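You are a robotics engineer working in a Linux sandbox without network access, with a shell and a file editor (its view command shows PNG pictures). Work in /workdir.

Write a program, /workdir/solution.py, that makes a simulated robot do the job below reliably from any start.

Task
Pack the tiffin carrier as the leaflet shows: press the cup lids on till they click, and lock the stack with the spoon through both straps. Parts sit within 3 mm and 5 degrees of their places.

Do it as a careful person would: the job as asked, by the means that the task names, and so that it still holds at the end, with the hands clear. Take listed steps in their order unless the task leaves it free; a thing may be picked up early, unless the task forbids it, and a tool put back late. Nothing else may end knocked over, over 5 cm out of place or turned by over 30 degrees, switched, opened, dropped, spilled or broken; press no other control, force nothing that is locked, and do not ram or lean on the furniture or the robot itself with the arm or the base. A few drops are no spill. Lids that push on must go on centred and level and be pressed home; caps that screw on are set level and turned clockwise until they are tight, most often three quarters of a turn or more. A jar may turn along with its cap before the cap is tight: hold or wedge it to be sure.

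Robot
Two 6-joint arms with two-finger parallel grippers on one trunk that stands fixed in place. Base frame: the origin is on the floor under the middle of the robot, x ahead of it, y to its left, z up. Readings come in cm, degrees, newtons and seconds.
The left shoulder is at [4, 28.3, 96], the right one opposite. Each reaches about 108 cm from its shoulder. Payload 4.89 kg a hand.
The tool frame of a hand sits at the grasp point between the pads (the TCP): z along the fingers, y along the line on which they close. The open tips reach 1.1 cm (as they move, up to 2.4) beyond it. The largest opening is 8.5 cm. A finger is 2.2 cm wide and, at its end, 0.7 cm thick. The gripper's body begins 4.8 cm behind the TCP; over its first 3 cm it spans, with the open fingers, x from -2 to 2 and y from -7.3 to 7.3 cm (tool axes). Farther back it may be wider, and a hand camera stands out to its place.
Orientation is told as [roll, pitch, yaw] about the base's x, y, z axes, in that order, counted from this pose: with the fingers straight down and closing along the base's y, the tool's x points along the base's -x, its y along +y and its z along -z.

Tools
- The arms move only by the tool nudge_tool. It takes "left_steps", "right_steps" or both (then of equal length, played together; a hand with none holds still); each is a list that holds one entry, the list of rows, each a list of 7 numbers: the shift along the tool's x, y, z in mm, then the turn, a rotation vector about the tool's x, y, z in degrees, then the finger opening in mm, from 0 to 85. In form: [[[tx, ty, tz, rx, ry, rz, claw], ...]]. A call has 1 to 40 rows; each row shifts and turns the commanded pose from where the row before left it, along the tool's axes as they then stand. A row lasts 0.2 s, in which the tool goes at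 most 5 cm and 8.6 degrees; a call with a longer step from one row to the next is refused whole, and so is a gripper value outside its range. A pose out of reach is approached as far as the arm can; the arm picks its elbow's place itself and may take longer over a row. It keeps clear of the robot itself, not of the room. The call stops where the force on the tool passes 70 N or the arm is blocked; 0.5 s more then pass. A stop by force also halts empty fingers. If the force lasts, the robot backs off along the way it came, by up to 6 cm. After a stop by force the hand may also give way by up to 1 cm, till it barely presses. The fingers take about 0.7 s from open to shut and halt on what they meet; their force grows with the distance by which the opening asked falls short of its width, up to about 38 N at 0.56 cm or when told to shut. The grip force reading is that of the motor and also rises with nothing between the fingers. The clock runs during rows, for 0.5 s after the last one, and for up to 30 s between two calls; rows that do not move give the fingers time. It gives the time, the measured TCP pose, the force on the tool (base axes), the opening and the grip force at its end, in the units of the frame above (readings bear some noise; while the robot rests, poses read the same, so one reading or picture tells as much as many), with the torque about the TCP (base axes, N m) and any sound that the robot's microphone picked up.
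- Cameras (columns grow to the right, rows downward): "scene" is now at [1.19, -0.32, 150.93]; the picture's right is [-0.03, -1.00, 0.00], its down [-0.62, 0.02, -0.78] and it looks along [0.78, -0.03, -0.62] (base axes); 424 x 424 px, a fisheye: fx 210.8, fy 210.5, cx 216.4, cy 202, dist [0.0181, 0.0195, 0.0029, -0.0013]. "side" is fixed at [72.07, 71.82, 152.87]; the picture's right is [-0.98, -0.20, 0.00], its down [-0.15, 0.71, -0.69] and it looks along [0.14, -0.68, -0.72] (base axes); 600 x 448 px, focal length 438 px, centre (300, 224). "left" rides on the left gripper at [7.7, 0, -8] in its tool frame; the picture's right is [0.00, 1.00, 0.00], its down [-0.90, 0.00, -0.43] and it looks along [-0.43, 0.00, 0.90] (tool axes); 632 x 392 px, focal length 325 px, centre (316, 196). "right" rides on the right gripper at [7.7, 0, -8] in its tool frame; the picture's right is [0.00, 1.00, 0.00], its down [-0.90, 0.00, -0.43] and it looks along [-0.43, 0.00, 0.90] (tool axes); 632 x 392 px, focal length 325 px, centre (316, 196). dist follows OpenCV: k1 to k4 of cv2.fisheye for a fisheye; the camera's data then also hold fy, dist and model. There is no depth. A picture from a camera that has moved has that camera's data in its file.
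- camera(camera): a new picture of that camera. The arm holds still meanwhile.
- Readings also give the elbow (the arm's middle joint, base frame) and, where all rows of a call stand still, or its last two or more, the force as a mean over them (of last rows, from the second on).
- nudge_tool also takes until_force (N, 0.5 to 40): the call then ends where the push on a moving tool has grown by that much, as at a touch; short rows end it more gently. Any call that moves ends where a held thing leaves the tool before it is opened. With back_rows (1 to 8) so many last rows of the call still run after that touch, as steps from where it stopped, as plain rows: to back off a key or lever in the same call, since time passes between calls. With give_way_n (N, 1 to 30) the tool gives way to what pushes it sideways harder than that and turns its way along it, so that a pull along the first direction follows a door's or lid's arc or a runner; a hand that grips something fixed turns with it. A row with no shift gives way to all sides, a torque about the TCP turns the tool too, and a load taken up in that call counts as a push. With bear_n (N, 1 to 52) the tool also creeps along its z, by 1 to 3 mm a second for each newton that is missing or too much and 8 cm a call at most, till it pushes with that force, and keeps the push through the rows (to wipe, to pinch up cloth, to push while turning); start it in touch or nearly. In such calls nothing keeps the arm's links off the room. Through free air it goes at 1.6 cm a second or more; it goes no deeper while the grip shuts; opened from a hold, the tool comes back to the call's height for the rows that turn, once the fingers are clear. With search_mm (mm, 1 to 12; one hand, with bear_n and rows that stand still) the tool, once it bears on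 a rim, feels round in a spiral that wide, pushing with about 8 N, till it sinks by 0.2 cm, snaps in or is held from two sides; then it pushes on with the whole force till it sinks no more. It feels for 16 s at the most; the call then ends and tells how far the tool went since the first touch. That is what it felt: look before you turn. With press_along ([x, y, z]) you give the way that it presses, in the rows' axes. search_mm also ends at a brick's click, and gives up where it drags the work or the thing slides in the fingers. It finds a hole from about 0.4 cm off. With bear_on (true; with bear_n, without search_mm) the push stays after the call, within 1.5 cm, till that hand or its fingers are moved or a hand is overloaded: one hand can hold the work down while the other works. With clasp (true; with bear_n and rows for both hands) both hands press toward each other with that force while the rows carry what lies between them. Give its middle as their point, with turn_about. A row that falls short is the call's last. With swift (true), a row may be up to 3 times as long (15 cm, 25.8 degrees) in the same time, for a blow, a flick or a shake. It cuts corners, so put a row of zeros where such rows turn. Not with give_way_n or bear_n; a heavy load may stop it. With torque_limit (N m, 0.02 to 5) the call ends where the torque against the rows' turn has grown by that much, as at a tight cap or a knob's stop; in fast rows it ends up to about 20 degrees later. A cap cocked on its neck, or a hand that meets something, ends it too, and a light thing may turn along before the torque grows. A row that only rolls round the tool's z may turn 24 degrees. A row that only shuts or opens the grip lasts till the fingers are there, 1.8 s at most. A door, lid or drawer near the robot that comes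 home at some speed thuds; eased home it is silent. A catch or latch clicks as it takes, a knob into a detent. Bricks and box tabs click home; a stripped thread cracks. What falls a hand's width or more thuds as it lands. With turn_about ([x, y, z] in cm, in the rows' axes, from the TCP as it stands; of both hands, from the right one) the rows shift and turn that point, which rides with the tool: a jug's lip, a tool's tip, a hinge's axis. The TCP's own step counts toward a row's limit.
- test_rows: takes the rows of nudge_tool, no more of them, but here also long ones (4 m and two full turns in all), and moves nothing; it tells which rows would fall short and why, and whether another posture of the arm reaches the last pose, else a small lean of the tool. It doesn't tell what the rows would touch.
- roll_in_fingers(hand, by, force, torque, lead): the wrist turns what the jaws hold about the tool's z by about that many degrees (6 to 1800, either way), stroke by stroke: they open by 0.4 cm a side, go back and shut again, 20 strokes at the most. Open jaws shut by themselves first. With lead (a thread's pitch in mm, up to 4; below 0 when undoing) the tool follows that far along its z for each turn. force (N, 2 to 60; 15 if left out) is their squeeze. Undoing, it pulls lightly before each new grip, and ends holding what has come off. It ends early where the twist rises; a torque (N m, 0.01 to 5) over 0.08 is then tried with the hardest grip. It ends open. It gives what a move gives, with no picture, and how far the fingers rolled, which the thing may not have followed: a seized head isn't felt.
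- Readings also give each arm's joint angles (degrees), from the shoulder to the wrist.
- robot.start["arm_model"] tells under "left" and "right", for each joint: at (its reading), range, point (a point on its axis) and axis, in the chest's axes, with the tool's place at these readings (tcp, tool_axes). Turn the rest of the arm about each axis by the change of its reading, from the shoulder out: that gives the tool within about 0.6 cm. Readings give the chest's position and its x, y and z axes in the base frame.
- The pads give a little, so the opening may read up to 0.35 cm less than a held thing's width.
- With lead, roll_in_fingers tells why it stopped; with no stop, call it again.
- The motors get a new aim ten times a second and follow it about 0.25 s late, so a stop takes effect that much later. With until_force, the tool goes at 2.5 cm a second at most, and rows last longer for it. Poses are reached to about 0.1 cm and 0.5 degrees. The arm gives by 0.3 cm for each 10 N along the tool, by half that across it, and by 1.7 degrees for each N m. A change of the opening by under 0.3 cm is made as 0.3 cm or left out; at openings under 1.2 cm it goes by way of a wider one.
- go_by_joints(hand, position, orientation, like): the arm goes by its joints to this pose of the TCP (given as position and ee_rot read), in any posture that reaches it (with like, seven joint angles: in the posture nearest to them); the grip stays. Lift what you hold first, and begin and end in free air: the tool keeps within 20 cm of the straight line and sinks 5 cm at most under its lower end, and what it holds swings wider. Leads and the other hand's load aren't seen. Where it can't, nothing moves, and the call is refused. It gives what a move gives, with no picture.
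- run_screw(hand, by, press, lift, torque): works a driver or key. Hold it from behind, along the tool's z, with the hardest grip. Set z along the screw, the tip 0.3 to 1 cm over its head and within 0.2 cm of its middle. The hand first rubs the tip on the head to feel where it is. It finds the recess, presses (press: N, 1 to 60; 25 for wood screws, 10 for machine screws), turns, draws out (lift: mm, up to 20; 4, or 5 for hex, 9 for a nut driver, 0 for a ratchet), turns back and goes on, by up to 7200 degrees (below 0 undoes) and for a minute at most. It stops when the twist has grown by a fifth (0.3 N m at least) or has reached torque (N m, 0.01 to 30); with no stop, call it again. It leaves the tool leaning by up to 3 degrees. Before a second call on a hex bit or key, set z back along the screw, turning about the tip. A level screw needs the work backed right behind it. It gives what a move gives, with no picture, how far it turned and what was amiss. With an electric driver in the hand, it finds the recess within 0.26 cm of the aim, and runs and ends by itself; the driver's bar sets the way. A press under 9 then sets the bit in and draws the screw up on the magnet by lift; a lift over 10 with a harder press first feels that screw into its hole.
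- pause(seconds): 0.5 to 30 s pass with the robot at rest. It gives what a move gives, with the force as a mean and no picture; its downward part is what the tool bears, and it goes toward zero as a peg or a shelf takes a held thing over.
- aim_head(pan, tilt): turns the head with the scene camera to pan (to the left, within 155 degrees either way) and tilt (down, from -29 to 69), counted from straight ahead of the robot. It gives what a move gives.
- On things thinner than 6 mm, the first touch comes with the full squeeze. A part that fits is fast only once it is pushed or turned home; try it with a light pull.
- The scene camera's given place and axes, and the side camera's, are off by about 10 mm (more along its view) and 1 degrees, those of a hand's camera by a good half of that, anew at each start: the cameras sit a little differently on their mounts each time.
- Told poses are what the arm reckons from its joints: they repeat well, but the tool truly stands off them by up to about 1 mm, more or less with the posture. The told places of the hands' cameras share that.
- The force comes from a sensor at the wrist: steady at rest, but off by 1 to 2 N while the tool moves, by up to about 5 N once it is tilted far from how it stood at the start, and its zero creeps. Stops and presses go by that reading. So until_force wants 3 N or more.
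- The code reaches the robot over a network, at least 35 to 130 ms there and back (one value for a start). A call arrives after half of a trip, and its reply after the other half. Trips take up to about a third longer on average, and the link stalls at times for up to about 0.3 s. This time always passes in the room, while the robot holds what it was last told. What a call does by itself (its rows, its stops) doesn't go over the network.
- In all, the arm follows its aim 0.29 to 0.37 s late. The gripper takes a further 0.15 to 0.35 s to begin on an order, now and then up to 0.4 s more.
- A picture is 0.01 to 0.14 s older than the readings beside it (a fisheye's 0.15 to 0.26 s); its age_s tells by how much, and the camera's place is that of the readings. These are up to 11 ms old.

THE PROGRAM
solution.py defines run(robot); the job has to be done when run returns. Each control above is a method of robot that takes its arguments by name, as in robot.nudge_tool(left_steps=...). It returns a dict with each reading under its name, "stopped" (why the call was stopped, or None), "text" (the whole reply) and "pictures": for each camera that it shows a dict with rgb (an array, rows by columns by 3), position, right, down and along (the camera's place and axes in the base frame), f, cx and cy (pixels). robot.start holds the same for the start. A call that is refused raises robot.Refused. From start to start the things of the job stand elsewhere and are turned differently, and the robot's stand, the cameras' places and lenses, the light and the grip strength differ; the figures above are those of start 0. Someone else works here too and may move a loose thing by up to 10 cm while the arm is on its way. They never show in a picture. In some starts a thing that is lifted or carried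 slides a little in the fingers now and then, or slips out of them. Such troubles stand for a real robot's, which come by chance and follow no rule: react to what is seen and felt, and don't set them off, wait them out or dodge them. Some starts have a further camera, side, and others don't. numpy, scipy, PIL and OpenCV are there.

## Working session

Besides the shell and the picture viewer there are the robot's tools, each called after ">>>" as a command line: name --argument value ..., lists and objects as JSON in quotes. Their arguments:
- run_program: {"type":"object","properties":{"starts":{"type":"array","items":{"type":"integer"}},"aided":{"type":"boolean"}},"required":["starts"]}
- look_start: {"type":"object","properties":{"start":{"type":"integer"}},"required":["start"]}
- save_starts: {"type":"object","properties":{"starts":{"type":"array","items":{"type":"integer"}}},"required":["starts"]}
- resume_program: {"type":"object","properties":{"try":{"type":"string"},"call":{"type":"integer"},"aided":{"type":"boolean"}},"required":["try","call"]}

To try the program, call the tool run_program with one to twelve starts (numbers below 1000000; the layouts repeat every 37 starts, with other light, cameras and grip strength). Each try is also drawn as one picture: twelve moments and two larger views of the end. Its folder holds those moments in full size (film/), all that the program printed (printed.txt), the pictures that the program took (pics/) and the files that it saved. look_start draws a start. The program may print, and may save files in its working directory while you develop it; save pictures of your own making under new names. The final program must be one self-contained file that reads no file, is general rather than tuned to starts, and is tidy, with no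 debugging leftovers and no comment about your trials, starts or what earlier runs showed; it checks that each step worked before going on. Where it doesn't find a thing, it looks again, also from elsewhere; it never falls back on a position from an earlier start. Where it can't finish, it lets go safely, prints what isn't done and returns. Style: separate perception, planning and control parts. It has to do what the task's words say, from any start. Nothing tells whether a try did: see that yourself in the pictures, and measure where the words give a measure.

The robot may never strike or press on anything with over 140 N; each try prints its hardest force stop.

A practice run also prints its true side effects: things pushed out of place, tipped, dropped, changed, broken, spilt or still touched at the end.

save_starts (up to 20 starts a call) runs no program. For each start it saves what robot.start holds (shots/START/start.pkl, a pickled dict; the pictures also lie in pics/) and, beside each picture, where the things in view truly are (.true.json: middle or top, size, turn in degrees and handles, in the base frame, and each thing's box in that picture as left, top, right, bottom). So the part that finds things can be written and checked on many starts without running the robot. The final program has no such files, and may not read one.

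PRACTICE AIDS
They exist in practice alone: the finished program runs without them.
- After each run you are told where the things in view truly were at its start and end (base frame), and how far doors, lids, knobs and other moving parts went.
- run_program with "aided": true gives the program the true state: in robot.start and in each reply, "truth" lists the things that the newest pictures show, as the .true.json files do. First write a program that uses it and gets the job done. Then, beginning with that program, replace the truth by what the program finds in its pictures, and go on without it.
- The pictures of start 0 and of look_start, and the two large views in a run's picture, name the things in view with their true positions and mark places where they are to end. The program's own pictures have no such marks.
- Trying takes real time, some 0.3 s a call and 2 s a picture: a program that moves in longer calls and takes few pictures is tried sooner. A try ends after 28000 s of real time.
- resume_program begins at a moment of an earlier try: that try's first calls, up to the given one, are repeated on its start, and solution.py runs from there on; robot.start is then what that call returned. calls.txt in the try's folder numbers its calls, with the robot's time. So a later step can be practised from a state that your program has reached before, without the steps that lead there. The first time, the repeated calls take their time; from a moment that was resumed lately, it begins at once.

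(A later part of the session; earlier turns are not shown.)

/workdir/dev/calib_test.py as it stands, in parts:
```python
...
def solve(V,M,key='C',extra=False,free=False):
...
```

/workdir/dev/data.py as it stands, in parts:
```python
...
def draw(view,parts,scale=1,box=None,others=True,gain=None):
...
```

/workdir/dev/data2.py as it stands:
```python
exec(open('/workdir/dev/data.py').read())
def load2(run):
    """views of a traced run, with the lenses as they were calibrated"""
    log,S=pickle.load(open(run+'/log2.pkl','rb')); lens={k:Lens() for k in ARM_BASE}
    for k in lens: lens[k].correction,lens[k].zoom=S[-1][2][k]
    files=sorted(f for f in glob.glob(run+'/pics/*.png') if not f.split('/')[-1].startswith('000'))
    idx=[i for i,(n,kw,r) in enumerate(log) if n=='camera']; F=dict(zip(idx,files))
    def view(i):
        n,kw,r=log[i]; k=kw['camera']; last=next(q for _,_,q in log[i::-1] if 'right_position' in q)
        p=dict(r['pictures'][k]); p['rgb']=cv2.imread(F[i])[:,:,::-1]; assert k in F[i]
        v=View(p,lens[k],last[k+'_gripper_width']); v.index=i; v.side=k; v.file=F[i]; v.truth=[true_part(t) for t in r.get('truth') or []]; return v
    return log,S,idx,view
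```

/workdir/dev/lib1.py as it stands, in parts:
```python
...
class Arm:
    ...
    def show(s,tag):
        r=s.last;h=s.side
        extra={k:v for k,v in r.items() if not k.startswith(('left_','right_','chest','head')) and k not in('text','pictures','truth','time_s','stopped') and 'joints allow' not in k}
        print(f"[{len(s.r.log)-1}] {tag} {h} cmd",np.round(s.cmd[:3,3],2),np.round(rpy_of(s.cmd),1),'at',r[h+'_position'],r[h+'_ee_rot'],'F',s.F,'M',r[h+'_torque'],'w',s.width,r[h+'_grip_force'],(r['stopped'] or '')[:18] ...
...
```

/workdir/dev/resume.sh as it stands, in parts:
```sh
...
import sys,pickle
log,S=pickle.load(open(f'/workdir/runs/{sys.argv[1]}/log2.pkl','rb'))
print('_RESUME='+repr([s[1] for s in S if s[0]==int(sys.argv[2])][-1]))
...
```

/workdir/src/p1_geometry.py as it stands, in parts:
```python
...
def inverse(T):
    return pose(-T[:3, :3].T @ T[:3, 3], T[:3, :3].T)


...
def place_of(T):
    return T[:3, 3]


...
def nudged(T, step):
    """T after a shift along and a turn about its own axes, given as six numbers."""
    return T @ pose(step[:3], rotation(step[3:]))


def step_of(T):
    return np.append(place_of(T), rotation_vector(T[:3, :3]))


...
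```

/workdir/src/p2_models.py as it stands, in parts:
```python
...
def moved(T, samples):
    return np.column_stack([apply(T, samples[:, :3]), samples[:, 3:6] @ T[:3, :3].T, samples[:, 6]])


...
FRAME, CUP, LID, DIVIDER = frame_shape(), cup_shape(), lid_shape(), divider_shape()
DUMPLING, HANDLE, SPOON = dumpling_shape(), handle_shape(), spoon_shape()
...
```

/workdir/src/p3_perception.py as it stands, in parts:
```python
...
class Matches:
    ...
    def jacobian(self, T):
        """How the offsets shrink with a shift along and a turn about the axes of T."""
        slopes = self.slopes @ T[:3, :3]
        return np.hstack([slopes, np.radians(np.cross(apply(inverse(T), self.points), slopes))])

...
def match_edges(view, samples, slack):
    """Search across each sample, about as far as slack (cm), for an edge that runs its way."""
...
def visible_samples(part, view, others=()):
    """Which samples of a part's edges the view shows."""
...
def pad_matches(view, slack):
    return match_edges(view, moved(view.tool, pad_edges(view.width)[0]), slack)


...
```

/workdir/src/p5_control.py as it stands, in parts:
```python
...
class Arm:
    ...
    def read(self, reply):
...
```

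>>> run_program --starts '[6,2,0,7]' --aided true

```text
start 6: the program ran to its end; ended at 1147 s after 444 calls; force stops 0; side effects: none; picture: runs/021_start6/film.png
truly, at the start (base frame, cm): tiffin frame middle [75.9, -6.5, 83.2], turned -54.0 degrees; deep tiffin tin middle [69.5, 13.8, 78.6], turned 151.0 degrees; tiffin cover middle [65.5, 41.8, 76.6], turned -159.0 degrees; flatbread tin middle [83.3, 42.0, 77.4], turned -164.0 degrees; relish cup middle [64.9, -21.5, 77.1], turned 91.0 degrees; tiffin divider middle [83.9, -41.1, 77.4], turned 1.0 degrees; fried dumpling middle [79.8, -20.8, 77.4], turned 91.0 degrees; relish cup middle [65.0, -29.3, 77.1], turned 91.0 degrees; deep tiffin tin middle [85.6, 11.8, 78.3], turned -179.0 degrees; fried dumpling middle [79.9, -27.6, 77.4], turned 131.0 degrees; tiffin handle middle [86.5, -26.2, 79.1], turned -89.0 degrees; relish cup middle [70.7, -38.1, 77.1], turned 33.0 degrees; fried dumpling middle [80.0, -34.4, 77.4], turned 171.0 degrees; locking spoon middle [92.3, -29.6, 76.7], turned -89.0 degrees; relish cup lid middle [72.6, -21.4, 76.7], turned 91.0 degrees; relish cup lid middle [72.7, -29.2, 76.7], turned 91.0 degrees
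truly, at the end (base frame, cm): tiffin frame middle [69.2, -4.7, 83.2], turned -89.0 degrees; deep tiffin tin middle [69.2, -4.7, 77.4], turned 99.0 degrees; tiffin cover middle [65.5, 41.8, 76.6], turned -159.0 degrees; flatbread tin middle [83.3, 42.0, 77.4], turned -164.0 degrees; relish cup middle [72.2, -4.7, 76.4], turned 61.0 degrees; tiffin divider middle [68.4, -3.5, 82.2], turned 31.0 degrees; fried dumpling middle [79.8, -20.8, 77.4], turned 91.0 degrees; relish cup middle [67.6, -2.1, 76.4], turned 30.0 degrees; deep tiffin tin middle [69.2, -4.7, 82.9], turned 78.0 degrees; fried dumpling middle [79.9, -27.6, 77.4], turned 131.0 degrees; tiffin handle middle [86.5, -26.2, 79.1], turned -89.0 degrees; relish cup middle [67.7, -7.5, 76.4], turned 92.0 degrees; fried dumpling middle [70.5, -7.0, 82.4], turned 148.0 degrees; locking spoon middle [92.3, -29.6, 76.7], turned -89.0 degrees; relish cup lid middle [67.7, -7.5, 78.6], turned 150.0 degrees; relish cup lid middle [67.6, -2.1, 78.6], turned 70.0 degrees
Setback: the dumpling slipped out of the fingers.
Stopped: the dumpling can't be found. Not done: divider, dumpling 1, dumpling 2, dumpling 3, flatbread tin, cover, handle, spoon

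start 2: the program ran to its end; ended at 1410 s after 542 calls; force stops 0; side effects: none; picture: runs/021_start2/film.png
truly, at the start (base frame, cm): tiffin frame middle [83.4, 4.6, 83.2], turned -35.0 degrees; deep tiffin tin middle [74.0, 25.7, 78.6], turned 56.0 degrees; tiffin cover middle [76.0, 44.1, 76.6], turned 105.0 degrees; flatbread tin middle [97.0, 45.5, 77.4], turned -163.0 degrees; relish cup middle [69.8, -32.1, 77.1], turned -130.0 degrees; tiffin divider middle [87.5, -46.4, 76.5], turned -138.0 degrees; fried dumpling middle [77.0, -41.2, 77.4], turned -85.0 degrees; relish cup middle [71.0, -24.3, 77.1], turned 90.0 degrees; deep tiffin tin middle [92.0, 27.5, 78.6], turned 101.0 degrees; fried dumpling middle [85.9, -22.8, 77.4], turned 130.0 degrees; tiffin handle middle [92.5, -21.5, 79.1], turned -90.0 degrees; relish cup middle [69.8, -41.9, 77.1], turned -97.0 degrees; fried dumpling middle [84.8, -15.8, 77.4], turned 3.0 degrees; locking spoon middle [98.3, -25.0, 76.7], turned -90.0 degrees; relish cup lid middle [78.7, -16.5, 76.7], turned 90.0 degrees; relish cup lid middle [78.7, -24.3, 76.7], turned 90.0 degrees
truly, at the end (base frame, cm): tiffin frame middle [74.9, 1.8, 83.2], turned -89.0 degrees; deep tiffin tin middle [75.0, 1.7, 77.4], turned -13.0 degrees; tiffin cover middle [76.0, 44.1, 76.6], turned 105.0 degrees; flatbread tin middle [97.0, 45.5, 77.4], turned -163.0 degrees; relish cup middle [78.0, 1.8, 76.4], turned -118.0 degrees; tiffin divider middle [87.5, -46.5, 76.5], turned -138.0 degrees; fried dumpling middle [77.0, -41.2, 77.4], turned -85.0 degrees; relish cup middle [73.3, 4.3, 76.4], turned 21.0 degrees; deep tiffin tin middle [92.0, 27.5, 78.6], turned 101.0 degrees; fried dumpling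 middle [85.9, -22.8, 77.4], turned 130.0 degrees; tiffin handle middle [92.5, -21.5, 79.1], turned -90.0 degrees; relish cup middle [75.4, -34.3, 77.1], turned 64.0 degrees; fried dumpling middle [84.8, -15.8, 77.4], turned 3.0 degrees; locking spoon middle [98.3, -25.0, 76.7], turned -90.0 degrees; relish cup lid middle [78.7, -16.5, 76.7], turned 90.0 degrees; relish cup lid middle [78.7, -24.3, 76.7], turned 90.0 degrees
ed.
Setback: the cup had to be put where it can be gripped.
Setback: the cup had to be put where it can be gripped.
Setback: the cup had to be put where it can be gripped.
Setback: the cup had to be put where it can be gripped.
Setback: the cup had to be put where it can be gripped.
Setback: the cup had to be put where it can be gripped.
Stopped: too many tries have failed. Not done: green relish, red relish, yellow relish, lid of the green relish, lid of the red relish, lid of the yellow relish, second deep tin, divider, dumpling 1, dumpling 2, dumpling 3, flatbread tin, cover, handle, spoon

start 0: the program ran to its end; ended at 293 s after 107 calls; force stops 0; side effects: none; picture: runs/021_start0/film.png
truly, at the start (base frame, cm): tiffin frame middle [86.4, -4.1, 83.2], turned 8.0 degrees; deep tiffin tin middle [80.3, 12.1, 78.6], turned -97.0 degrees; tiffin cover middle [81.2, 34.8, 76.6], turned -106.0 degrees; flatbread tin middle [98.2, 36.1, 77.4], turned -106.0 degrees; relish cup middle [76.0, -21.5, 77.1], turned 90.0 degrees; tiffin divider middle [94.4, -46.2, 77.4], turned 101.0 degrees; fried dumpling middle [90.9, -21.0, 77.4], turned 90.0 degrees; relish cup middle [76.0, -29.3, 77.1], turned 90.0 degrees; deep tiffin tin middle [97.1, 16.7, 78.6], turned 88.0 degrees; fried dumpling middle [87.6, -28.4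, 77.4], turned -155.0 degrees; tiffin handle middle [97.5, -26.5, 79.1], turned -90.0 degrees; relish cup middle [76.0, -37.1, 77.1], turned 90.0 degrees; fried dumpling middle [90.9, -34.6, 77.4], turned 170.0 degrees; locking spoon middle [103.3, -30.0, 76.7], turned -90.0 degrees; relish cup lid middle [83.7, -21.5, 76.7], turned 90.0 degrees; relish cup lid middle [80.6, -46.3, 76.7], turned -54.0 degrees
truly, at the end (base frame, cm): tiffin frame middle [80.3, -5.4, 83.2], turned 91.0 degrees; deep tiffin tin middle [80.2, -5.4, 77.4], turned -172.0 degrees; tiffin cover middle [81.2, 34.8, 76.6], turned -106.0 degrees; flatbread tin middle [98.2, 36.1, 77.4], turned -106.0 degrees; relish cup middle [83.4, -5.4, 76.4], turned 60.0 degrees; tiffin divider middle [94.4, -46.2, 77.4], turned 101.0 degrees; fried dumpling middle [90.9, -21.0, 77.4], turned 90.0 degrees; relish cup middle [76.0, -29.3, 77.1], turned 90.0 degrees; deep tiffin tin middle [97.1, 16.7, 78.6], turned 88.0 degrees; fried dumpling middle [87.6, -28.4, 77.4], turned -155.0 degrees; tiffin handle middle [97.5, -26.5, 79.1], turned -90.0 degrees; relish cup middle [76.0, -37.1, 77.1], turned 90.0 degrees; fried dumpling middle [90.9, -34.6, 77.4], turned 170.0 degrees; locking spoon middle [103.3, -30.0, 76.7], turned -90.0 degrees; relish cup lid middle [83.7, -21.5, 76.7], turned 90.0 degrees; relish cup lid middle [80.6, -46.3, 76.7], turned -54.0 degrees
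re is no clear way.
Setback: there is no clear way.
Setback: there is no clear way.
Setback: there is no clear way.
Setback: there is no clear way.
Stopped: too many tries have failed. Not done: green relish, red relish, yellow relish, lid of the green relish, lid of the red relish, lid of the yellow relish, second deep tin, divider, dumpling 1, dumpling 2, dumpling 3, flatbread tin, cover, handle, spoon
Setback: there is no clear way.
Setback: there is no clear way.
Setback: there is no clear way.
Setback: there is no clear way.
Setback: there is no clear way.
Setback: there is no clear way.

start 7: the program ran to its end; ended at 1517 s after 559 calls; force stops 0; side effects: none; picture: runs/021_start7/film.png
truly, at the start (base frame, cm): tiffin frame middle [79.2, -4.4, 83.2], turned -62.0 degrees; deep tiffin tin middle [68.9, 16.8, 78.6], turned -158.0 degrees; tiffin cover middle [67.4, 41.5, 76.6], turned 173.0 degrees; flatbread tin middle [87.3, 38.1, 77.4], turned 34.0 degrees; relish cup middle [66.0, -21.5, 77.1], turned 90.0 degrees; tiffin divider middle [84.7, -41.3, 77.4], turned 0.0 degrees; fried dumpling middle [82.0, -25.2, 77.4], turned 14.0 degrees; relish cup middle [64.9, -44.1, 77.1], turned 87.0 degrees; deep tiffin tin middle [85.6, 20.4, 78.6], turned 93.0 degrees; fried dumpling middle [66.7, -30.0, 77.4], turned 33.0 degrees; tiffin handle middle [87.5, -26.5, 79.1], turned -90.0 degrees; relish cup middle [72.0, -40.5, 77.1], turned -61.0 degrees; fried dumpling middle [80.9, -34.6, 77.4], turned 170.0 degrees; locking spoon middle [93.3, -29.9, 76.7], turned -90.0 degrees; relish cup lid middle [75.9, -17.6, 76.3], turned -129.0 degrees; relish cup lid middle [73.7, -29.3, 76.7], turned 90.0 degrees
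truly, at the end (base frame, cm): tiffin frame middle [69.4, -3.3, 83.2], turned -88.0 degrees; deep tiffin tin middle [69.5, -3.2, 77.4], turned 141.0 degrees; tiffin cover middle [67.4, 41.5, 76.6], turned 173.0 degrees; flatbread tin middle [87.3, 38.1, 77.4], turned 34.0 degrees; relish cup middle [72.5, -3.0, 76.4], turned 82.0 degrees; tiffin divider middle [68.8, -2.1, 82.2], turned 33.0 degrees; fried dumpling middle [66.1, -3.4, 82.2], turned 17.0 degrees; relish cup middle [67.8, -0.6, 76.4], turned 38.0 degrees; deep tiffin tin middle [69.5, -3.2, 82.9], turned 52.0 degrees; fried dumpling middle [71.3, -6.1, 82.2], turned -24.0 degrees; tiffin handle middle [87.5, -26.5, 79.1], turned -90.0 degrees; relish cup middle [68.0, -5.9, 76.4], turned 2.0 degrees; fried dumpling middle [71.0, -0.4, 82.2], turned -121.0 degrees; locking spoon middle [93.3, -29.9, 76.7], turned -90.0 degrees; relish cup lid middle [68.0, -5.9, 78.6], turned 86.0 degrees; relish cup lid middle [72.5, -3.0, 78.6], turned 112.0 degrees
Setback: the lid isn't where it was.
Setback: the hand touched something.
Setback: the carrier isn't where it was.
Setback: the carrier isn't where it was.
Setback: the carrier isn't where it was.
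Setback: the carrier isn't where it was.
Setback: the carrier isn't where it was.
Setback: the carrier isn't where it was.
Setback: the carrier isn't where it was.
Stopped: too many tries have failed. Not done: divider, dumpling 1, dumpling 2, dumpling 3, flatbread tin, cover, handle, spoon
```

```bash
cd /workdir; for s in 6 2 0 7; do tail -1 runs/021_start$s/out.txt; ls -l --time-style=full-iso runs/021_start$s/out.txt; done; sed -n '/PICK divider/,$p' runs/021_start6/out.txt | cut -c1-190 | head -40
```

```text
[444] END t=982 cpu=69 sim=1147
-rw-r--r-- 1 agent agent 13668 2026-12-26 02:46:38.088974818 +0000 runs/021_start6/out.txt
[542] END t=1178 cpu=167 sim=1410
-rw-r--r-- 1 agent agent 13015 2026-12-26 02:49:52.291518822 +0000 runs/021_start2/out.txt
[107] END t=256 cpu=30 sim=293
-rw-r--r-- 1 agent agent 3447 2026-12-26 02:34:33.462924462 +0000 runs/021_start0/out.txt
[559] END t=1229 cpu=93 sim=1517
-rw-r--r-- 1 agent agent 19782 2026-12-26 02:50:46.323768209 +0000 runs/021_start7/out.txt
[280] PICK divider [ 83.93 -42.45  75.44] right slant 0 merit 1.68 t=695 sim=786
[283]    follow 1 True divider s0.66 tilt 0.6/0 err [ 0.04  0.01 -0.14] yaw -0.3
[285]    follow 2 True divider s0.70 tilt 0.4/0 err [ 0.04  0.01 -0.08] yaw -0.3
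[291]    held divider s0.58 tilt 1.1/1 err [ 0.04  0.06 -0.06] yaw -0.4 moved [ 0.06 -0.03 -0.08 -0.49 -0.15 -0.01]
[291]    stack 1 stack s0.58 tilt 0.0/0 err [-0.02  0.03  0.05] yaw -0.3
[293]    held divider s0.61 tilt 0.9/1 err [0.04 0.03 0.04] yaw -0.4 moved [ 0.05 -0.01  0.01 -0.08 -0.77  0.04]
[293]    stack 2 stack s0.59 tilt 0.0/0 err [-0.01  0.04  0.05] yaw -0.3
[295]    lowered -0.03 miss [-0.02  0.02 -0.03] F [ 0.3 -0.4  0.5] w 1.28
[305]    stack 3 stack s0.56 tilt 0.0/0 err [0.   0.04 0.05] yaw -0.6
[305]   SEAT divider s0.66 off [-0.05 -0.07 -0.05] tilt 0.6 yaw 0.6 misfit 0.28 true [-0.04 -0.1   0.  ] 0
[305]   stock
[305] PICK dumpling [ 80.08 -34.4   75.6 ] right slant 12 merit 0.43 t=751 sim=854
[307]    follow 1 True dumpling s0.42 tilt 0.9/0 err [0.07 0.02 0.02]
[309]    follow 2 True dumpling s0.54 tilt 0.9/0 err [0.01 0.05 0.06]
[317]    held dumpling s0.00 tilt 0.3/1 err [-0.02  0.04  0.03] moved [ 0. -0.  0. -0.  0.  0.]
[317]    stack 1 stack s0.57 tilt 0.0/0 err [-0.05  0.06  0.05] yaw -0.6
[319]    held dumpling s0.00 tilt 0.2/1 err [-0.04  0.02  0.05] moved [-0.  0. -0.  0.  0.  0.]
[319]    stack 2 stack s0.53 tilt 0.0/0 err [-0.04  0.03  0.05] yaw -0.6
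[321]    REPLY stopped in row 16 (right hand): the held thing left the tool; the commanded pose is now the measured one 
Setback: the dumpling slipped out of the fingers.
[324]    REPLY  thud
[329]    stack 3 stack s0.58 tilt 0.0/0 err [0.01 0.03 0.05] yaw -0.6
[329]   SEAT divider s0.62 off [-0.03 -0.08 -0.05] tilt 0.6 yaw 0.6 misfit 0.29 true [-0.04 -0.1   0.  ] 0
[329] look over [70.64 -7.12 83.98] ['dumpling']
[339]    now missing ['dumpling'] flatbread tin s0.58 tilt 0.7/0 err [-0.03 -0.11  0.05]
[339] look over [ 71.45 -24.57  74.  ] ['dumpling']
[349]    now missing ['dumpling'] flatbread tin s0.58 tilt 0.7/0 err [-0.03 -0.11  0.05]
[349] look over [ 85.44 -24.3   74.  ] ['dumpling']
[359]    now missing ['dumpling'] flatbread tin s0.58 tilt 0.7/0 err [-0.03 -0.11  0.05]
[359] look over [71.01 -2.58 74.  ] ['dumpling']
[369]    now missing ['dumpling'] flatbread tin s0.58 tilt 0.7/0 err [-0.03 -0.11  0.05]
[369] look over [85.01 -2.3  74.  ] ['dumpling']
[379]    now missing ['dumpling'] flatbread tin s0.58 tilt 0.7/0 err [-0.03 -0.11  0.05]
[379] look over [70.58 19.42 74.  ] ['dumpling']
[390]    now missing ['dumpling'] flatbread tin s0.58 tilt 0.7/0 err [-0.03 -0.11  0.05]
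[390] look over [84.57 19.69 74.  ] ['dumpling']
[400]    now missing ['dumpling'] flatbread tin s0.58 tilt 0.7/0 err [-0.03 -0.11  0.05]
[400] look over [ 71.84 -44.57  74.  ] ['dumpling']
[411]    now missing ['dumpling'] flatbread tin s0.58 tilt 0.7/0 err [-0.03 -0.11  0.05]
[411] look over [ 85.84 -44.29  74.  ] ['dumpling']
```

```bash
cd /workdir; echo ---2; grep -n "PICK\|Setback\|SEAT" runs/021_start2/out.txt | cut -c1-170 | head -24; echo ---0; sed -n '/PICK cup/,$p' runs/021_start0/out.txt | cut -c1-190 | head -20; echo ---7; sed -n '/PICK divider/,$p' runs/021_start7/out.txt | grep -v follow| cut -c1-190 | head -70
```

```text
---2
7:[45] PICK frame [83.36  4.62 73.89] left slant 0 merit 1.66 t=103 sim=117
15:[68] PICK deep tin [74.03 25.71 75.77] left slant 0 merit 1.67 t=142 sim=176
24:[92]   SEAT first deep tin s0.68 off [ 0.03 -0.05  0.09] tilt 0.6 yaw 0.0 misfit 0.30 true [0.1 0.1 0. ] 0
27:[92] PICK cup [ 69.69 -32.05  75.54] right slant 0 merit 0.51 t=201 sim=245
30:Setback: the fingers didn't close on the cup.
35:[113] PICK cup [ 76.21 -33.71  75.51] right slant 0 merit 0.51 t=239 sim=293
44:[137]   SEAT green relish s0.80 off [ 0.03 -0.06 -0.06] tilt 0.3 yaw 0.0 misfit 0.21 true [ 0.05 -0.    0.  ] 0
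46:[137] PICK cup [ 70.88 -24.34  75.5 ] right slant 16 merit 0.72 t=301 sim=361
50:Setback: the cup slipped out of the fingers.
52:[152]   SEAT green relish s0.77 off [ 0.01 -0.04 -0.06] tilt 0.3 yaw 0.0 misfit 0.15 true [ 0.05 -0.    0.  ] 0
56:[162] PICK cup [ 70.99 -22.13  75.52] right slant 16 merit 0.72 t=347 sim=418
65:[186]   SEAT green relish s0.77 off [ 0.02 -0.05 -0.06] tilt 0.3 yaw 0.0 misfit 0.19 true [ 0.05 -0.    0.  ] 0
66:[186]   SEAT red relish s0.77 off [ 0.1  -0.07 -0.04] tilt 0.2 yaw -0.0 misfit 0.39 true [ 0.16 -0.01  0.  ] 0
68:[186] PICK cup [ 69.72 -41.89  75.54] right slant 0 merit 1.68 t=409 sim=486
73:Setback: the cup had to be put where it can be gripped.
77:[212] PICK cup [ 75.32 -34.28  75.51] right slant 0 merit 1.68 t=463 sim=553
82:Setback: the cup had to be put where it can be gripped.
86:[238] PICK cup [ 75.37 -34.29  75.51] right slant 0 merit 1.68 t=523 sim=621
91:Setback: the cup had to be put where it can be gripped.
95:[264] PICK cup [ 75.3  -34.25  75.53] right slant 0 merit 1.68 t=586 sim=688
100:Setback: the cup had to be put where it can be gripped.
104:[290] PICK cup [ 75.31 -34.27  75.53] right slant 0 merit 1.68 t=634 sim=755
109:Setback: the cup had to be put where it can be gripped.
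113:[316] PICK cup [ 75.29 -34.24  75.51] right slant 0 merit 1.68 t=692 sim=823
---0
[82] PICK cup [ 76.01 -21.51  75.58] right slant 0 merit 0.49 t=189 sim=220
[85]    follow 1 True cup s0.74 tilt 0.3/0 err [ 0.02  0.01 -0.04]
[87]    follow 2 True cup s0.77 tilt 0.5/0 err [ 0.02  0.01 -0.06]
[93]    held cup s0.76 tilt 0.6/0 err [0.08 0.01 0.01] moved [-0.02  0.01  0.05  0.4  -0.31  0.  ]
[93]    stack 1 stack s0.64 tilt 0.0/0 err [-0.07 -0.03  0.05] yaw 0.0
[95]    held cup s0.69 tilt 0.6/1 err [ 0.12  0.06 -0.04] moved [-0.01  0.    0.03 -0.16 -0.53 -0.  ]
[95]    stack 2 stack s0.58 tilt 0.0/0 err [-0.06 -0.01  0.05] yaw 0.0
[97]    lowered -0.04 miss [ 0.11  0.   -0.04] F [0.5 0.  1.3] w 4.71
Setback: there is no clear way.
Setback: there is no clear way.
Setback: there is no clear way.
Setback: there is no clear way.
Setback: there is no clear way.
Setback: there is no clear way.
Setback: there is no clear way.
Setback: there is no clear way.
Setback: there is no clear way.
Setback: there is no clear way.
Setback: there is no clear way.
Setback: there is no clear way.
---7
[342] PICK divider [ 84.8  -42.67  75.39] right slant 0 merit 1.68 t=820 sim=976
[353]    held divider s0.71 tilt 0.4/0 err [ 0.06  0.06 -0.18] yaw 0.1 moved [-0.07 -0.02 -0.03 -0.4   0.11  0.24]
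[353]    stack 1 stack s0.58 tilt 0.0/0 err [0.17 0.01 0.05] yaw 0.3
[355]    held divider s0.64 tilt 0.3/0 err [ 0.01 -0.04 -0.06] yaw 0.1 moved [ 0.04 -0.02 -0.02 -0.22 -0.45 -0.03]
[355]    stack 2 stack s0.58 tilt 0.0/0 err [0.18 0.02 0.05] yaw 0.3
[357]    lowered -0.14 miss [ 0.03 -0.   -0.14] F [-0.8  0.4  0.1] w 1.27
[367]    stack 3 stack s0.54 tilt 0.0/0 err [0.16 0.03 0.05] yaw 0.5
[367]   SEAT divider s0.68 off [ 0.04  0.08 -0.2 ] tilt 0.3 yaw 0.2 misfit 0.46 true [0.04 0.13 0.  ] 0
[367]   stock
[367] PICK dumpling [ 66.8  -29.96  75.44] right slant 12 merit 0.37 t=874 sim=1045
[379]    held dumpling s0.00 tilt 0.1/1 err [ 0.08 -0.07 -0.05] moved [ 0.  0. -0. -0.  0. -0.]
[379]    stack 1 stack s0.56 tilt 0.0/0 err [0.19 0.06 0.05] yaw 0.5
[381]    held dumpling s0.00 tilt 0.1/1 err [ 0.09 -0.    0.01] moved [-0.  0. -0.  0. -0.  0.]
[381]    stack 2 stack s0.56 tilt 0.0/0 err [0.18 0.07 0.05] yaw 0.5
[383]    lowered -0.08 miss [ 0.04 -0.07 -0.08] F [-1.33  0.28  0.95] w 3.77
[393]    stack 3 stack s0.55 tilt 0.0/0 err [0.15 0.04 0.05] yaw 0.5
[393]   SEAT divider s0.69 off [ 0.05  0.06 -0.16] tilt 0.3 yaw 0.2 misfit 0.37 true [0.04 0.13 0.  ] 0
[393]   SEAT dumpling 1 s0.54 off [ 0.    0.05 -0.05] tilt 0.5 yaw 0.0 misfit 0.16 true [0.01 0.15 0.  ] 0
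[393]   stock
[393] PICK dumpling [ 81.01 -34.59  75.51] right slant 12 merit 0.40 t=930 sim=1108
[401]    REPLY stopped in row 1 (right hand): the held thing left the tool; the commanded pose is now the measured one 
[405]    held dumpling s0.00 tilt 0.3 at [70.14 -2.11 93.85] moved [ 0.  0. -0.  0. -0.  0.]
[405]    stack 1 stack s0.54 tilt 0.0/0 err [ 0.16 -0.    0.05] yaw 0.5
[407]    held dumpling s0.00 tilt 0.3 at [71.15 -0.31 83.89] moved [-0.  0. -0.  0. -0.  0.]
[407]    stack 2 stack s0.58 tilt 0.0/0 err [0.17 0.01 0.05] yaw 0.5
[409]    lowered -0.09 miss [ 0.06  0.07 -0.09] F [-0.37 -0.18 -0.65] w 3.72
[419]    stack 3 stack s0.53 tilt 0.0/0 err [0.13 0.03 0.05] yaw 0.4
[419]   SEAT divider s0.69 off [ 0.06  0.06 -0.13] tilt 0.3 yaw 0.3 misfit 0.32 true [0.04 0.13 0.  ] 0
[419]   SEAT dumpling 1 s0.55 off [ 0.01  0.05 -0.06] tilt 0.5 yaw -0.0 misfit 0.16 true [0.01 0.15 0.  ] 0
[419] look over [ 72.29 -25.21  74.  ] ['dumpling']
[429]    now missing [] dumpling s0.67 tilt 0.2/0 err [ 0.1   0.06 -0.07]
[429]   stock
[429] PICK dumpling [ 81.   -34.54  75.53] right slant 12 merit 0.39 t=994 sim=1194
[441]    held dumpling s0.00 tilt 0.2/1 err [ 0.04  0.04 -0.11] moved [-0.  0.  0.  0.  0.  0.]
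[441]    stack 1 stack s0.50 tilt 0.0/0 err [0.17 0.05 0.05] yaw 0.4
[443]    held dumpling s0.00 tilt 0.2/1 err [ 0.09  0.06 -0.15] moved [-0.  0. -0. -0.  0.  0.]
[443]    stack 2 stack s0.54 tilt 0.0/0 err [0.16 0.02 0.05] yaw 0.4
[445]    lowered 0.01 miss [ 0.06 -0.02  0.01] F [-0.33 -0.45 -0.57] w 3.72
[455]    stack 3 stack s0.53 tilt 0.0/0 err [0.14 0.03 0.05] yaw 0.2
[455]   SEAT divider s0.69 off [ 0.05  0.07 -0.16] tilt 0.1 yaw 0.3 misfit 0.35 true [0.04 0.13 0.  ] 0
[455]   SEAT dumpling 1 s0.51 off [-0.01  0.05 -0.06] tilt 0.5 yaw 0.0 misfit 0.17 true [0.01 0.15 0.  ] 0
[455]   SEAT dumpling 2 s0.56 off [ 0.06  0.04 -0.12] tilt 0.3 yaw 0.0 misfit 0.26 true [0.02 0.05 0.  ] 0
[455]   stock
[455] PICK dumpling [ 82.1  -25.16  75.43] right slant 3 merit 0.46 t=1047 sim=1261
[467]    held dumpling s0.00 tilt 0.2/1 err [-0.02  0.05 -0.19] moved [ 0. -0.  0. -0.  0. -0.]
[467]    stack 1 stack s0.53 tilt 0.0/0 err [0.16 0.04 0.05] yaw 0.3
[469]    held dumpling s0.00 tilt 0.3/1 err [-0.02 -0.05 -0.24] moved [ 0. -0. -0. -0. -0. -0.]
[469]    stack 2 stack s0.55 tilt 0.0/0 err [0.2  0.05 0.05] yaw 0.3
[471]    lowered -0.01 miss [ 0.05  0.01 -0.01] F [-0.54  0.27 -0.01] w 3.77
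[481]    stack 3 stack s0.53 tilt 0.0/0 err [0.12 0.05 0.05] yaw 0.3
[481]   SEAT divider s0.70 off [ 0.08  0.12 -0.16] tilt 0.7 yaw -0.6 misfit 0.47 true [0.04 0.13 0.  ] 0
[481]   SEAT dumpling 1 s0.57 off [-0.02 -0.   -0.07] tilt 0.5 yaw 0.0 misfit 0.17 true [0.01 0.15 0.  ] 0
[481]   SEAT dumpling 2 s0.52 off [ 0.08 -0.01 -0.1 ] tilt 0.5 yaw -0.0 misfit 0.29 true [0.02 0.05 0.  ] 0
[481]   SEAT dumpling 3 s0.59 off [ 0.01  0.21 -0.12] tilt 0.6 yaw -0.0 misfit 0.69 true [-0.01  0.2   0.  ] 0
[481]   stock
[481] PICK dumpling [66.32 -3.38 80.33] right slant 3 merit 0.09 t=1091 sim=1326
[494]    held dumpling s0.34 tilt 0.2/1 err [-0.03 -0.03  0.06] moved [ 0.09  0.   -0.15  0.   -0.01  0.  ]
[494]    stack 1 stack s0.43 tilt 0.0/0 err [0.28 0.07 0.05] yaw 0.5
[496]    held dumpling s0.39 tilt 0.1/0 err [-0.09 -0.02  0.11] moved [ 0.06  0.   -0.08  0.01 -0.01  0.01]
[496]    stack 2 stack s0.34 tilt 0.0/0 err [0.35 0.02 0.05] yaw 0.7
[498]    lowered -0.01 miss [-0.05  0.   -0.01] F [-0.61  0.31  0.44] w 3.77
[508]    stack 3 stack s0.27 tilt 0.0/0 err [0.19 0.02 0.05] yaw 2.5
[508]   SEAT divider s0.39 off [-0.05  0.32 -0.15] tilt 3.8 yaw -9.2 misfit 1.84 true [-0.06  0.14  0.  ] 0
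[508]   SEAT dumpling 1 s0.34 off [ 0.14 -0.3  -0.65] tilt 4.5 yaw -0.0 misfit 1.59 true [-0.09  0.15  0.  ] 0
[508]   SEAT dumpling 2 s0.27 off [ 0.03 -0.2  -0.85] tilt 1.8 yaw -0.0 misfit 1.81 true [0.02 0.05 0.  ] 0
[508]   SEAT dumpling 3 s0.25 off [-0.01  0.43 -0.03] tilt 1.2 yaw -0.0 misfit 1.44 true [-0.02 -0.    0.  ] 0
[508]   stock
[508] PICK divider [69.83 -3.22 80.3 ] right slant 20 merit 0.37 t=1151 sim=1396
Setback: the hand touched something.
Setback: the carrier isn't where it was.
```

```bash
cd /workdir; cat > dev/show.py <<'E'
# show.py RUN i j k ... : hand views with the true parts drawn on them
exec(open('/workdir/dev/data2.py').read())
run='/workdir/runs/'+sys.argv[1]; log,S,idx,view=load2(run)
raw='raw' in sys.argv; ims=[]
for a in sys.argv[2:]:
    if a=='raw': continue
    v=view(min(idx,key=lambda i:abs(i-int(a)))); im=draw(v,[] if raw else v.truth)
    cv2.putText(im,str(v.index),(5,20),0,.6,(0,255,255),2); ims.append(im)
while len(ims)%2: ims.append(0*ims[0])
cv2.imwrite('/workdir/pics/m1.png',np.vstack([np.hstack(ims[i:i+2]) for i in range(0,len(ims),2)]))
E
sed -i 's/S\[-1\]\[2\]\[k\]/S[-1][2][k]/' dev/data2.py; OMP_NUM_THREADS=1 python3 dev/show.py 021_start7 479 481 494 496 506 508
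```

```text
(no output)
```

View /workdir/pics/m1.png

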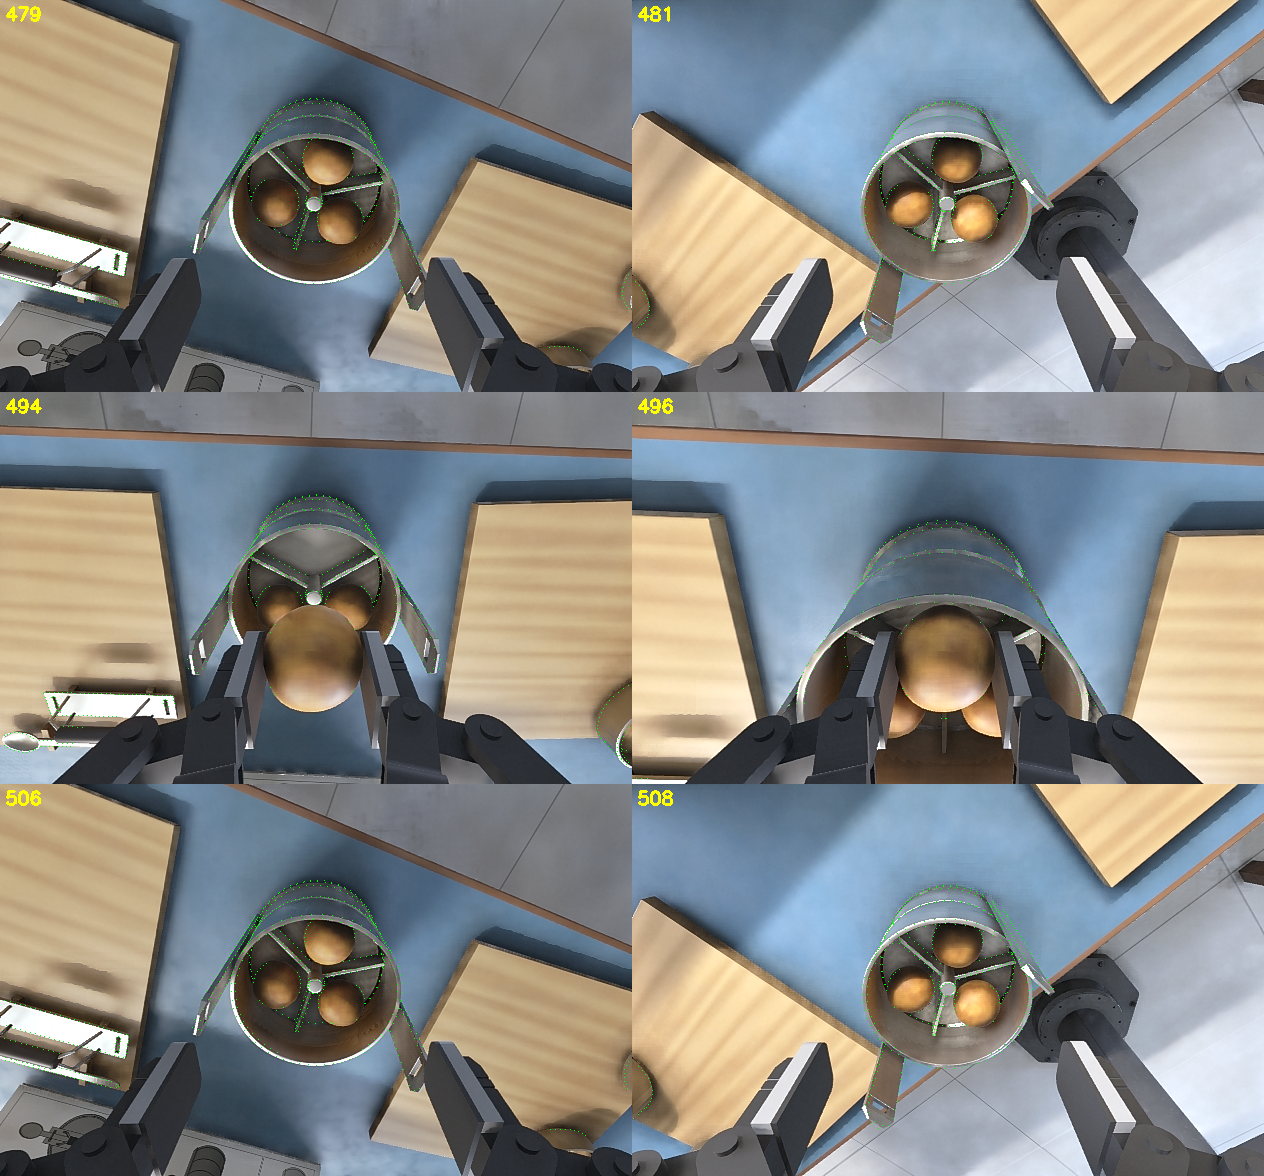

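```bash
cd /workdir; cat > /tmp/a.py <<'E'
exec(open('/workdir/dev/data2.py').read())
log,S,idx,view=load2('/workdir/runs/021_start7')
for i in [k for k in idx if 450<k<530]:
    v=view(i); P=[p for p in v.truth if p.tilt<3 and p.shape is not SPOON and not (p.shape in (CUP,LID))]
    old=v.lens.correction.copy()
    for spread in [.5,.4,.3,.2,.15,.1,.06,.06]:
        N=np.diag([.1,.1,.1,.1,.1,.1]); g=np.zeros(6)
        for p in P:
            ch=visible_samples(p,v,[q for q in P if q is not p])
            if ch.sum()<8: continue
            m=match_edges(v,moved(p.pose,p.shape.edges[ch]),spread); J=m.jacobian(v.camera); N+=J.T*m.weights@J*10; g+=J.T*m.weights@m.offsets*10
        v.lens.correction=nudged(v.lens.correction,-np.linalg.solve(N,g))
    d=step_of(inverse(old)@v.lens.correction); v.lens.correction=old
    pm=pad_matches(v,.1)
    last=next(q for _,_,q in log[i::-1] if 'right_position' in q)
    print(i,v.side,place_of(v.tool),last['right_position'],d,'pads %.2f'%pm.quality.mean(),log[i][2]['pictures'][v.side].get('age_s'),v.told_focal,v.centre)
E
OMP_NUM_THREADS=1 python3 /tmp/a.py | cut -c1-250
```

```text
451 right [72.   -5.63 97.74] [71.95, -5.65, 97.79] [ 0.08  0.03 -0.13 -0.04 -0.   -0.17] pads 0.95 0.034 325.3 [315.5 195.5]
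453 right [66.32 -4.59 97.78] [66.25, -4.61, 97.83] [-0.05 -0.01 -0.05  0.06  0.12  0.  ] pads 0.90 0.038 325.3 [315.5 195.5]
455 right [69.79  0.19 97.79] [69.75, 0.17, 97.83] [-0.13  0.06  0.07  0.    0.24  0.05] pads 0.93 0.022 325.3 [315.5 195.5]
457 right [ 82.35 -25.14  87.92] [82.3, -25.16, 87.96] [ 0.19  0.66  0.07  1.68 -0.69  0.17] pads 0.89 0.037 325.3 [315.5 195.5]
459 right [ 82.08 -25.15  82.46] [81.99, -25.13, 82.49] [ 0.19  0.04  0.27  0.05 -0.78  0.55] pads 0.87 0.042 325.3 [315.5 195.5]
467 right [66.89 -3.36 97.54] [66.82, -3.37, 97.56] [-0.1   0.01 -0.1   0.1   0.16 -0.05] pads 0.80 0.038 325.3 [315.5 195.5]
469 right [66.41 -3.33 87.48] [66.34, -3.34, 87.54] [-0.13  0.09 -0.02  0.39  0.28 -0.17] pads 0.81 0.043 325.3 [315.5 195.5]
477 right [69.82  0.28 97.73] [69.77, 0.3, 97.77] [-0.24  0.22  0.04  0.41  0.47 -0.08] pads 0.94 0.025 325.3 [315.5 195.5]
479 right [66.32 -4.56 97.68] [66.29, -4.59, 97.74] [-0.08 -0.01 -0.05  0.04  0.13 -0.01] pads 0.90 0.019 325.3 [315.5 195.5]
481 right [72.11 -5.63 97.66] [72.06, -5.62, 97.72] [ 0.1   0.12 -0.09  0.17 -0.12 -0.18] pads 0.95 0.036 325.3 [315.5 195.5]
483 right [67.18 -3.44 97.54] [67.12, -3.44, 97.62] [-0.11  0.03 -0.06  0.11  0.18 -0.06] pads 0.84 0.046 325.3 [315.5 195.5]
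485 right [66.54 -3.44 87.28] [66.45, -3.43, 87.32] [-0.1   0.07 -0.05  0.35  0.22 -0.28] pads 0.85 0.031 325.3 [315.5 195.5]
494 right [66.76 -3.42 97.54] [66.66, -3.41, 97.59] [-0.1   0.05 -0.12  0.15  0.17 -0.04] pads 0.79 0.021 325.3 [315.5 195.5]
496 right [66.37 -3.32 87.3 ] [66.34, -3.31, 87.36] [-0.11  0.09 -0.01  0.33  0.24 -0.1 ] pads 0.80 0.017 325.3 [315.5 195.5]
504 right [70.01  0.24 97.77] [69.94, 0.22, 97.8] [-0.32 -0.    0.04  0.04  0.58 -0.23] pads 0.94 0.022 325.3 [315.5 195.5]
506 right [66.45 -4.55 97.73] [66.38, -4.55, 97.78] [ 0.03 -0.02 -0.09  0.01  0.07  0.04] pads 0.90 0.026 325.3 [315.5 195.5]
508 right [72.25 -5.65 97.7 ] [72.2, -5.68, 97.75] [ 0.08  0.34 -0.2   0.56 -0.11 -0.29] pads 0.96 0.019 325.3 [315.5 195.5]
510 right [68.4  -3.58 98.74] [68.34, -3.59, 98.8] [-0.02  0.01 -0.1  -0.03  0.1   0.14] pads 0.87 0.025 325.3 [315.5 195.5]
512 right [68.61 -3.55 88.7 ] [68.56, -3.54, 88.74] [ 0.    0.03 -0.06  0.    0.12  0.14] pads 0.92 0.042 325.3 [315.5 195.5]
517 right [69.82  0.21 97.73] [69.81, 0.2, 97.78] [-0.25 -0.03  0.03 -0.03  0.46 -0.28] pads 0.94 0.033 325.3 [315.5 195.5]
519 right [66.43 -4.56 97.71] [66.36, -4.56, 97.78] [ 0.01 -0.03 -0.09  0.01  0.06  0.02] pads 0.90 0.026 325.3 [315.5 195.5]
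521 right [72.05 -5.73 97.66] [72.01, -5.73, 97.73] [ 0.13  0.33 -0.1   0.58 -0.22 -0.26] pads 0.96 0.02 325.3 [315.5 195.5]
523 right [72.04 -5.73 97.66] [72.0, -5.73, 97.74] [ 0.12  0.34 -0.11  0.6  -0.23 -0.29] pads 0.96 0.027 325.3 [315.5 195.5]
525 right [66.4  -4.48 97.75] [66.36, -4.49, 97.8] [ 0.02 -0.03 -0.06 -0.    0.04  0.05] pads 0.90 0.02 325.3 [315.5 195.5]
527 right [69.79  0.16 97.72] [69.73, 0.15, 97.78] [-0.32  0.09  0.    0.21  0.62 -0.17] pads 0.95 0.047 325.3 [315.5 195.5]
529 right [69.89  0.2  97.73] [69.83, 0.19, 97.8] [-0.27 -0.13  0.05 -0.29  0.46 -0.27] pads 0.94 0.044 325.3 [315.5 195.5]
```

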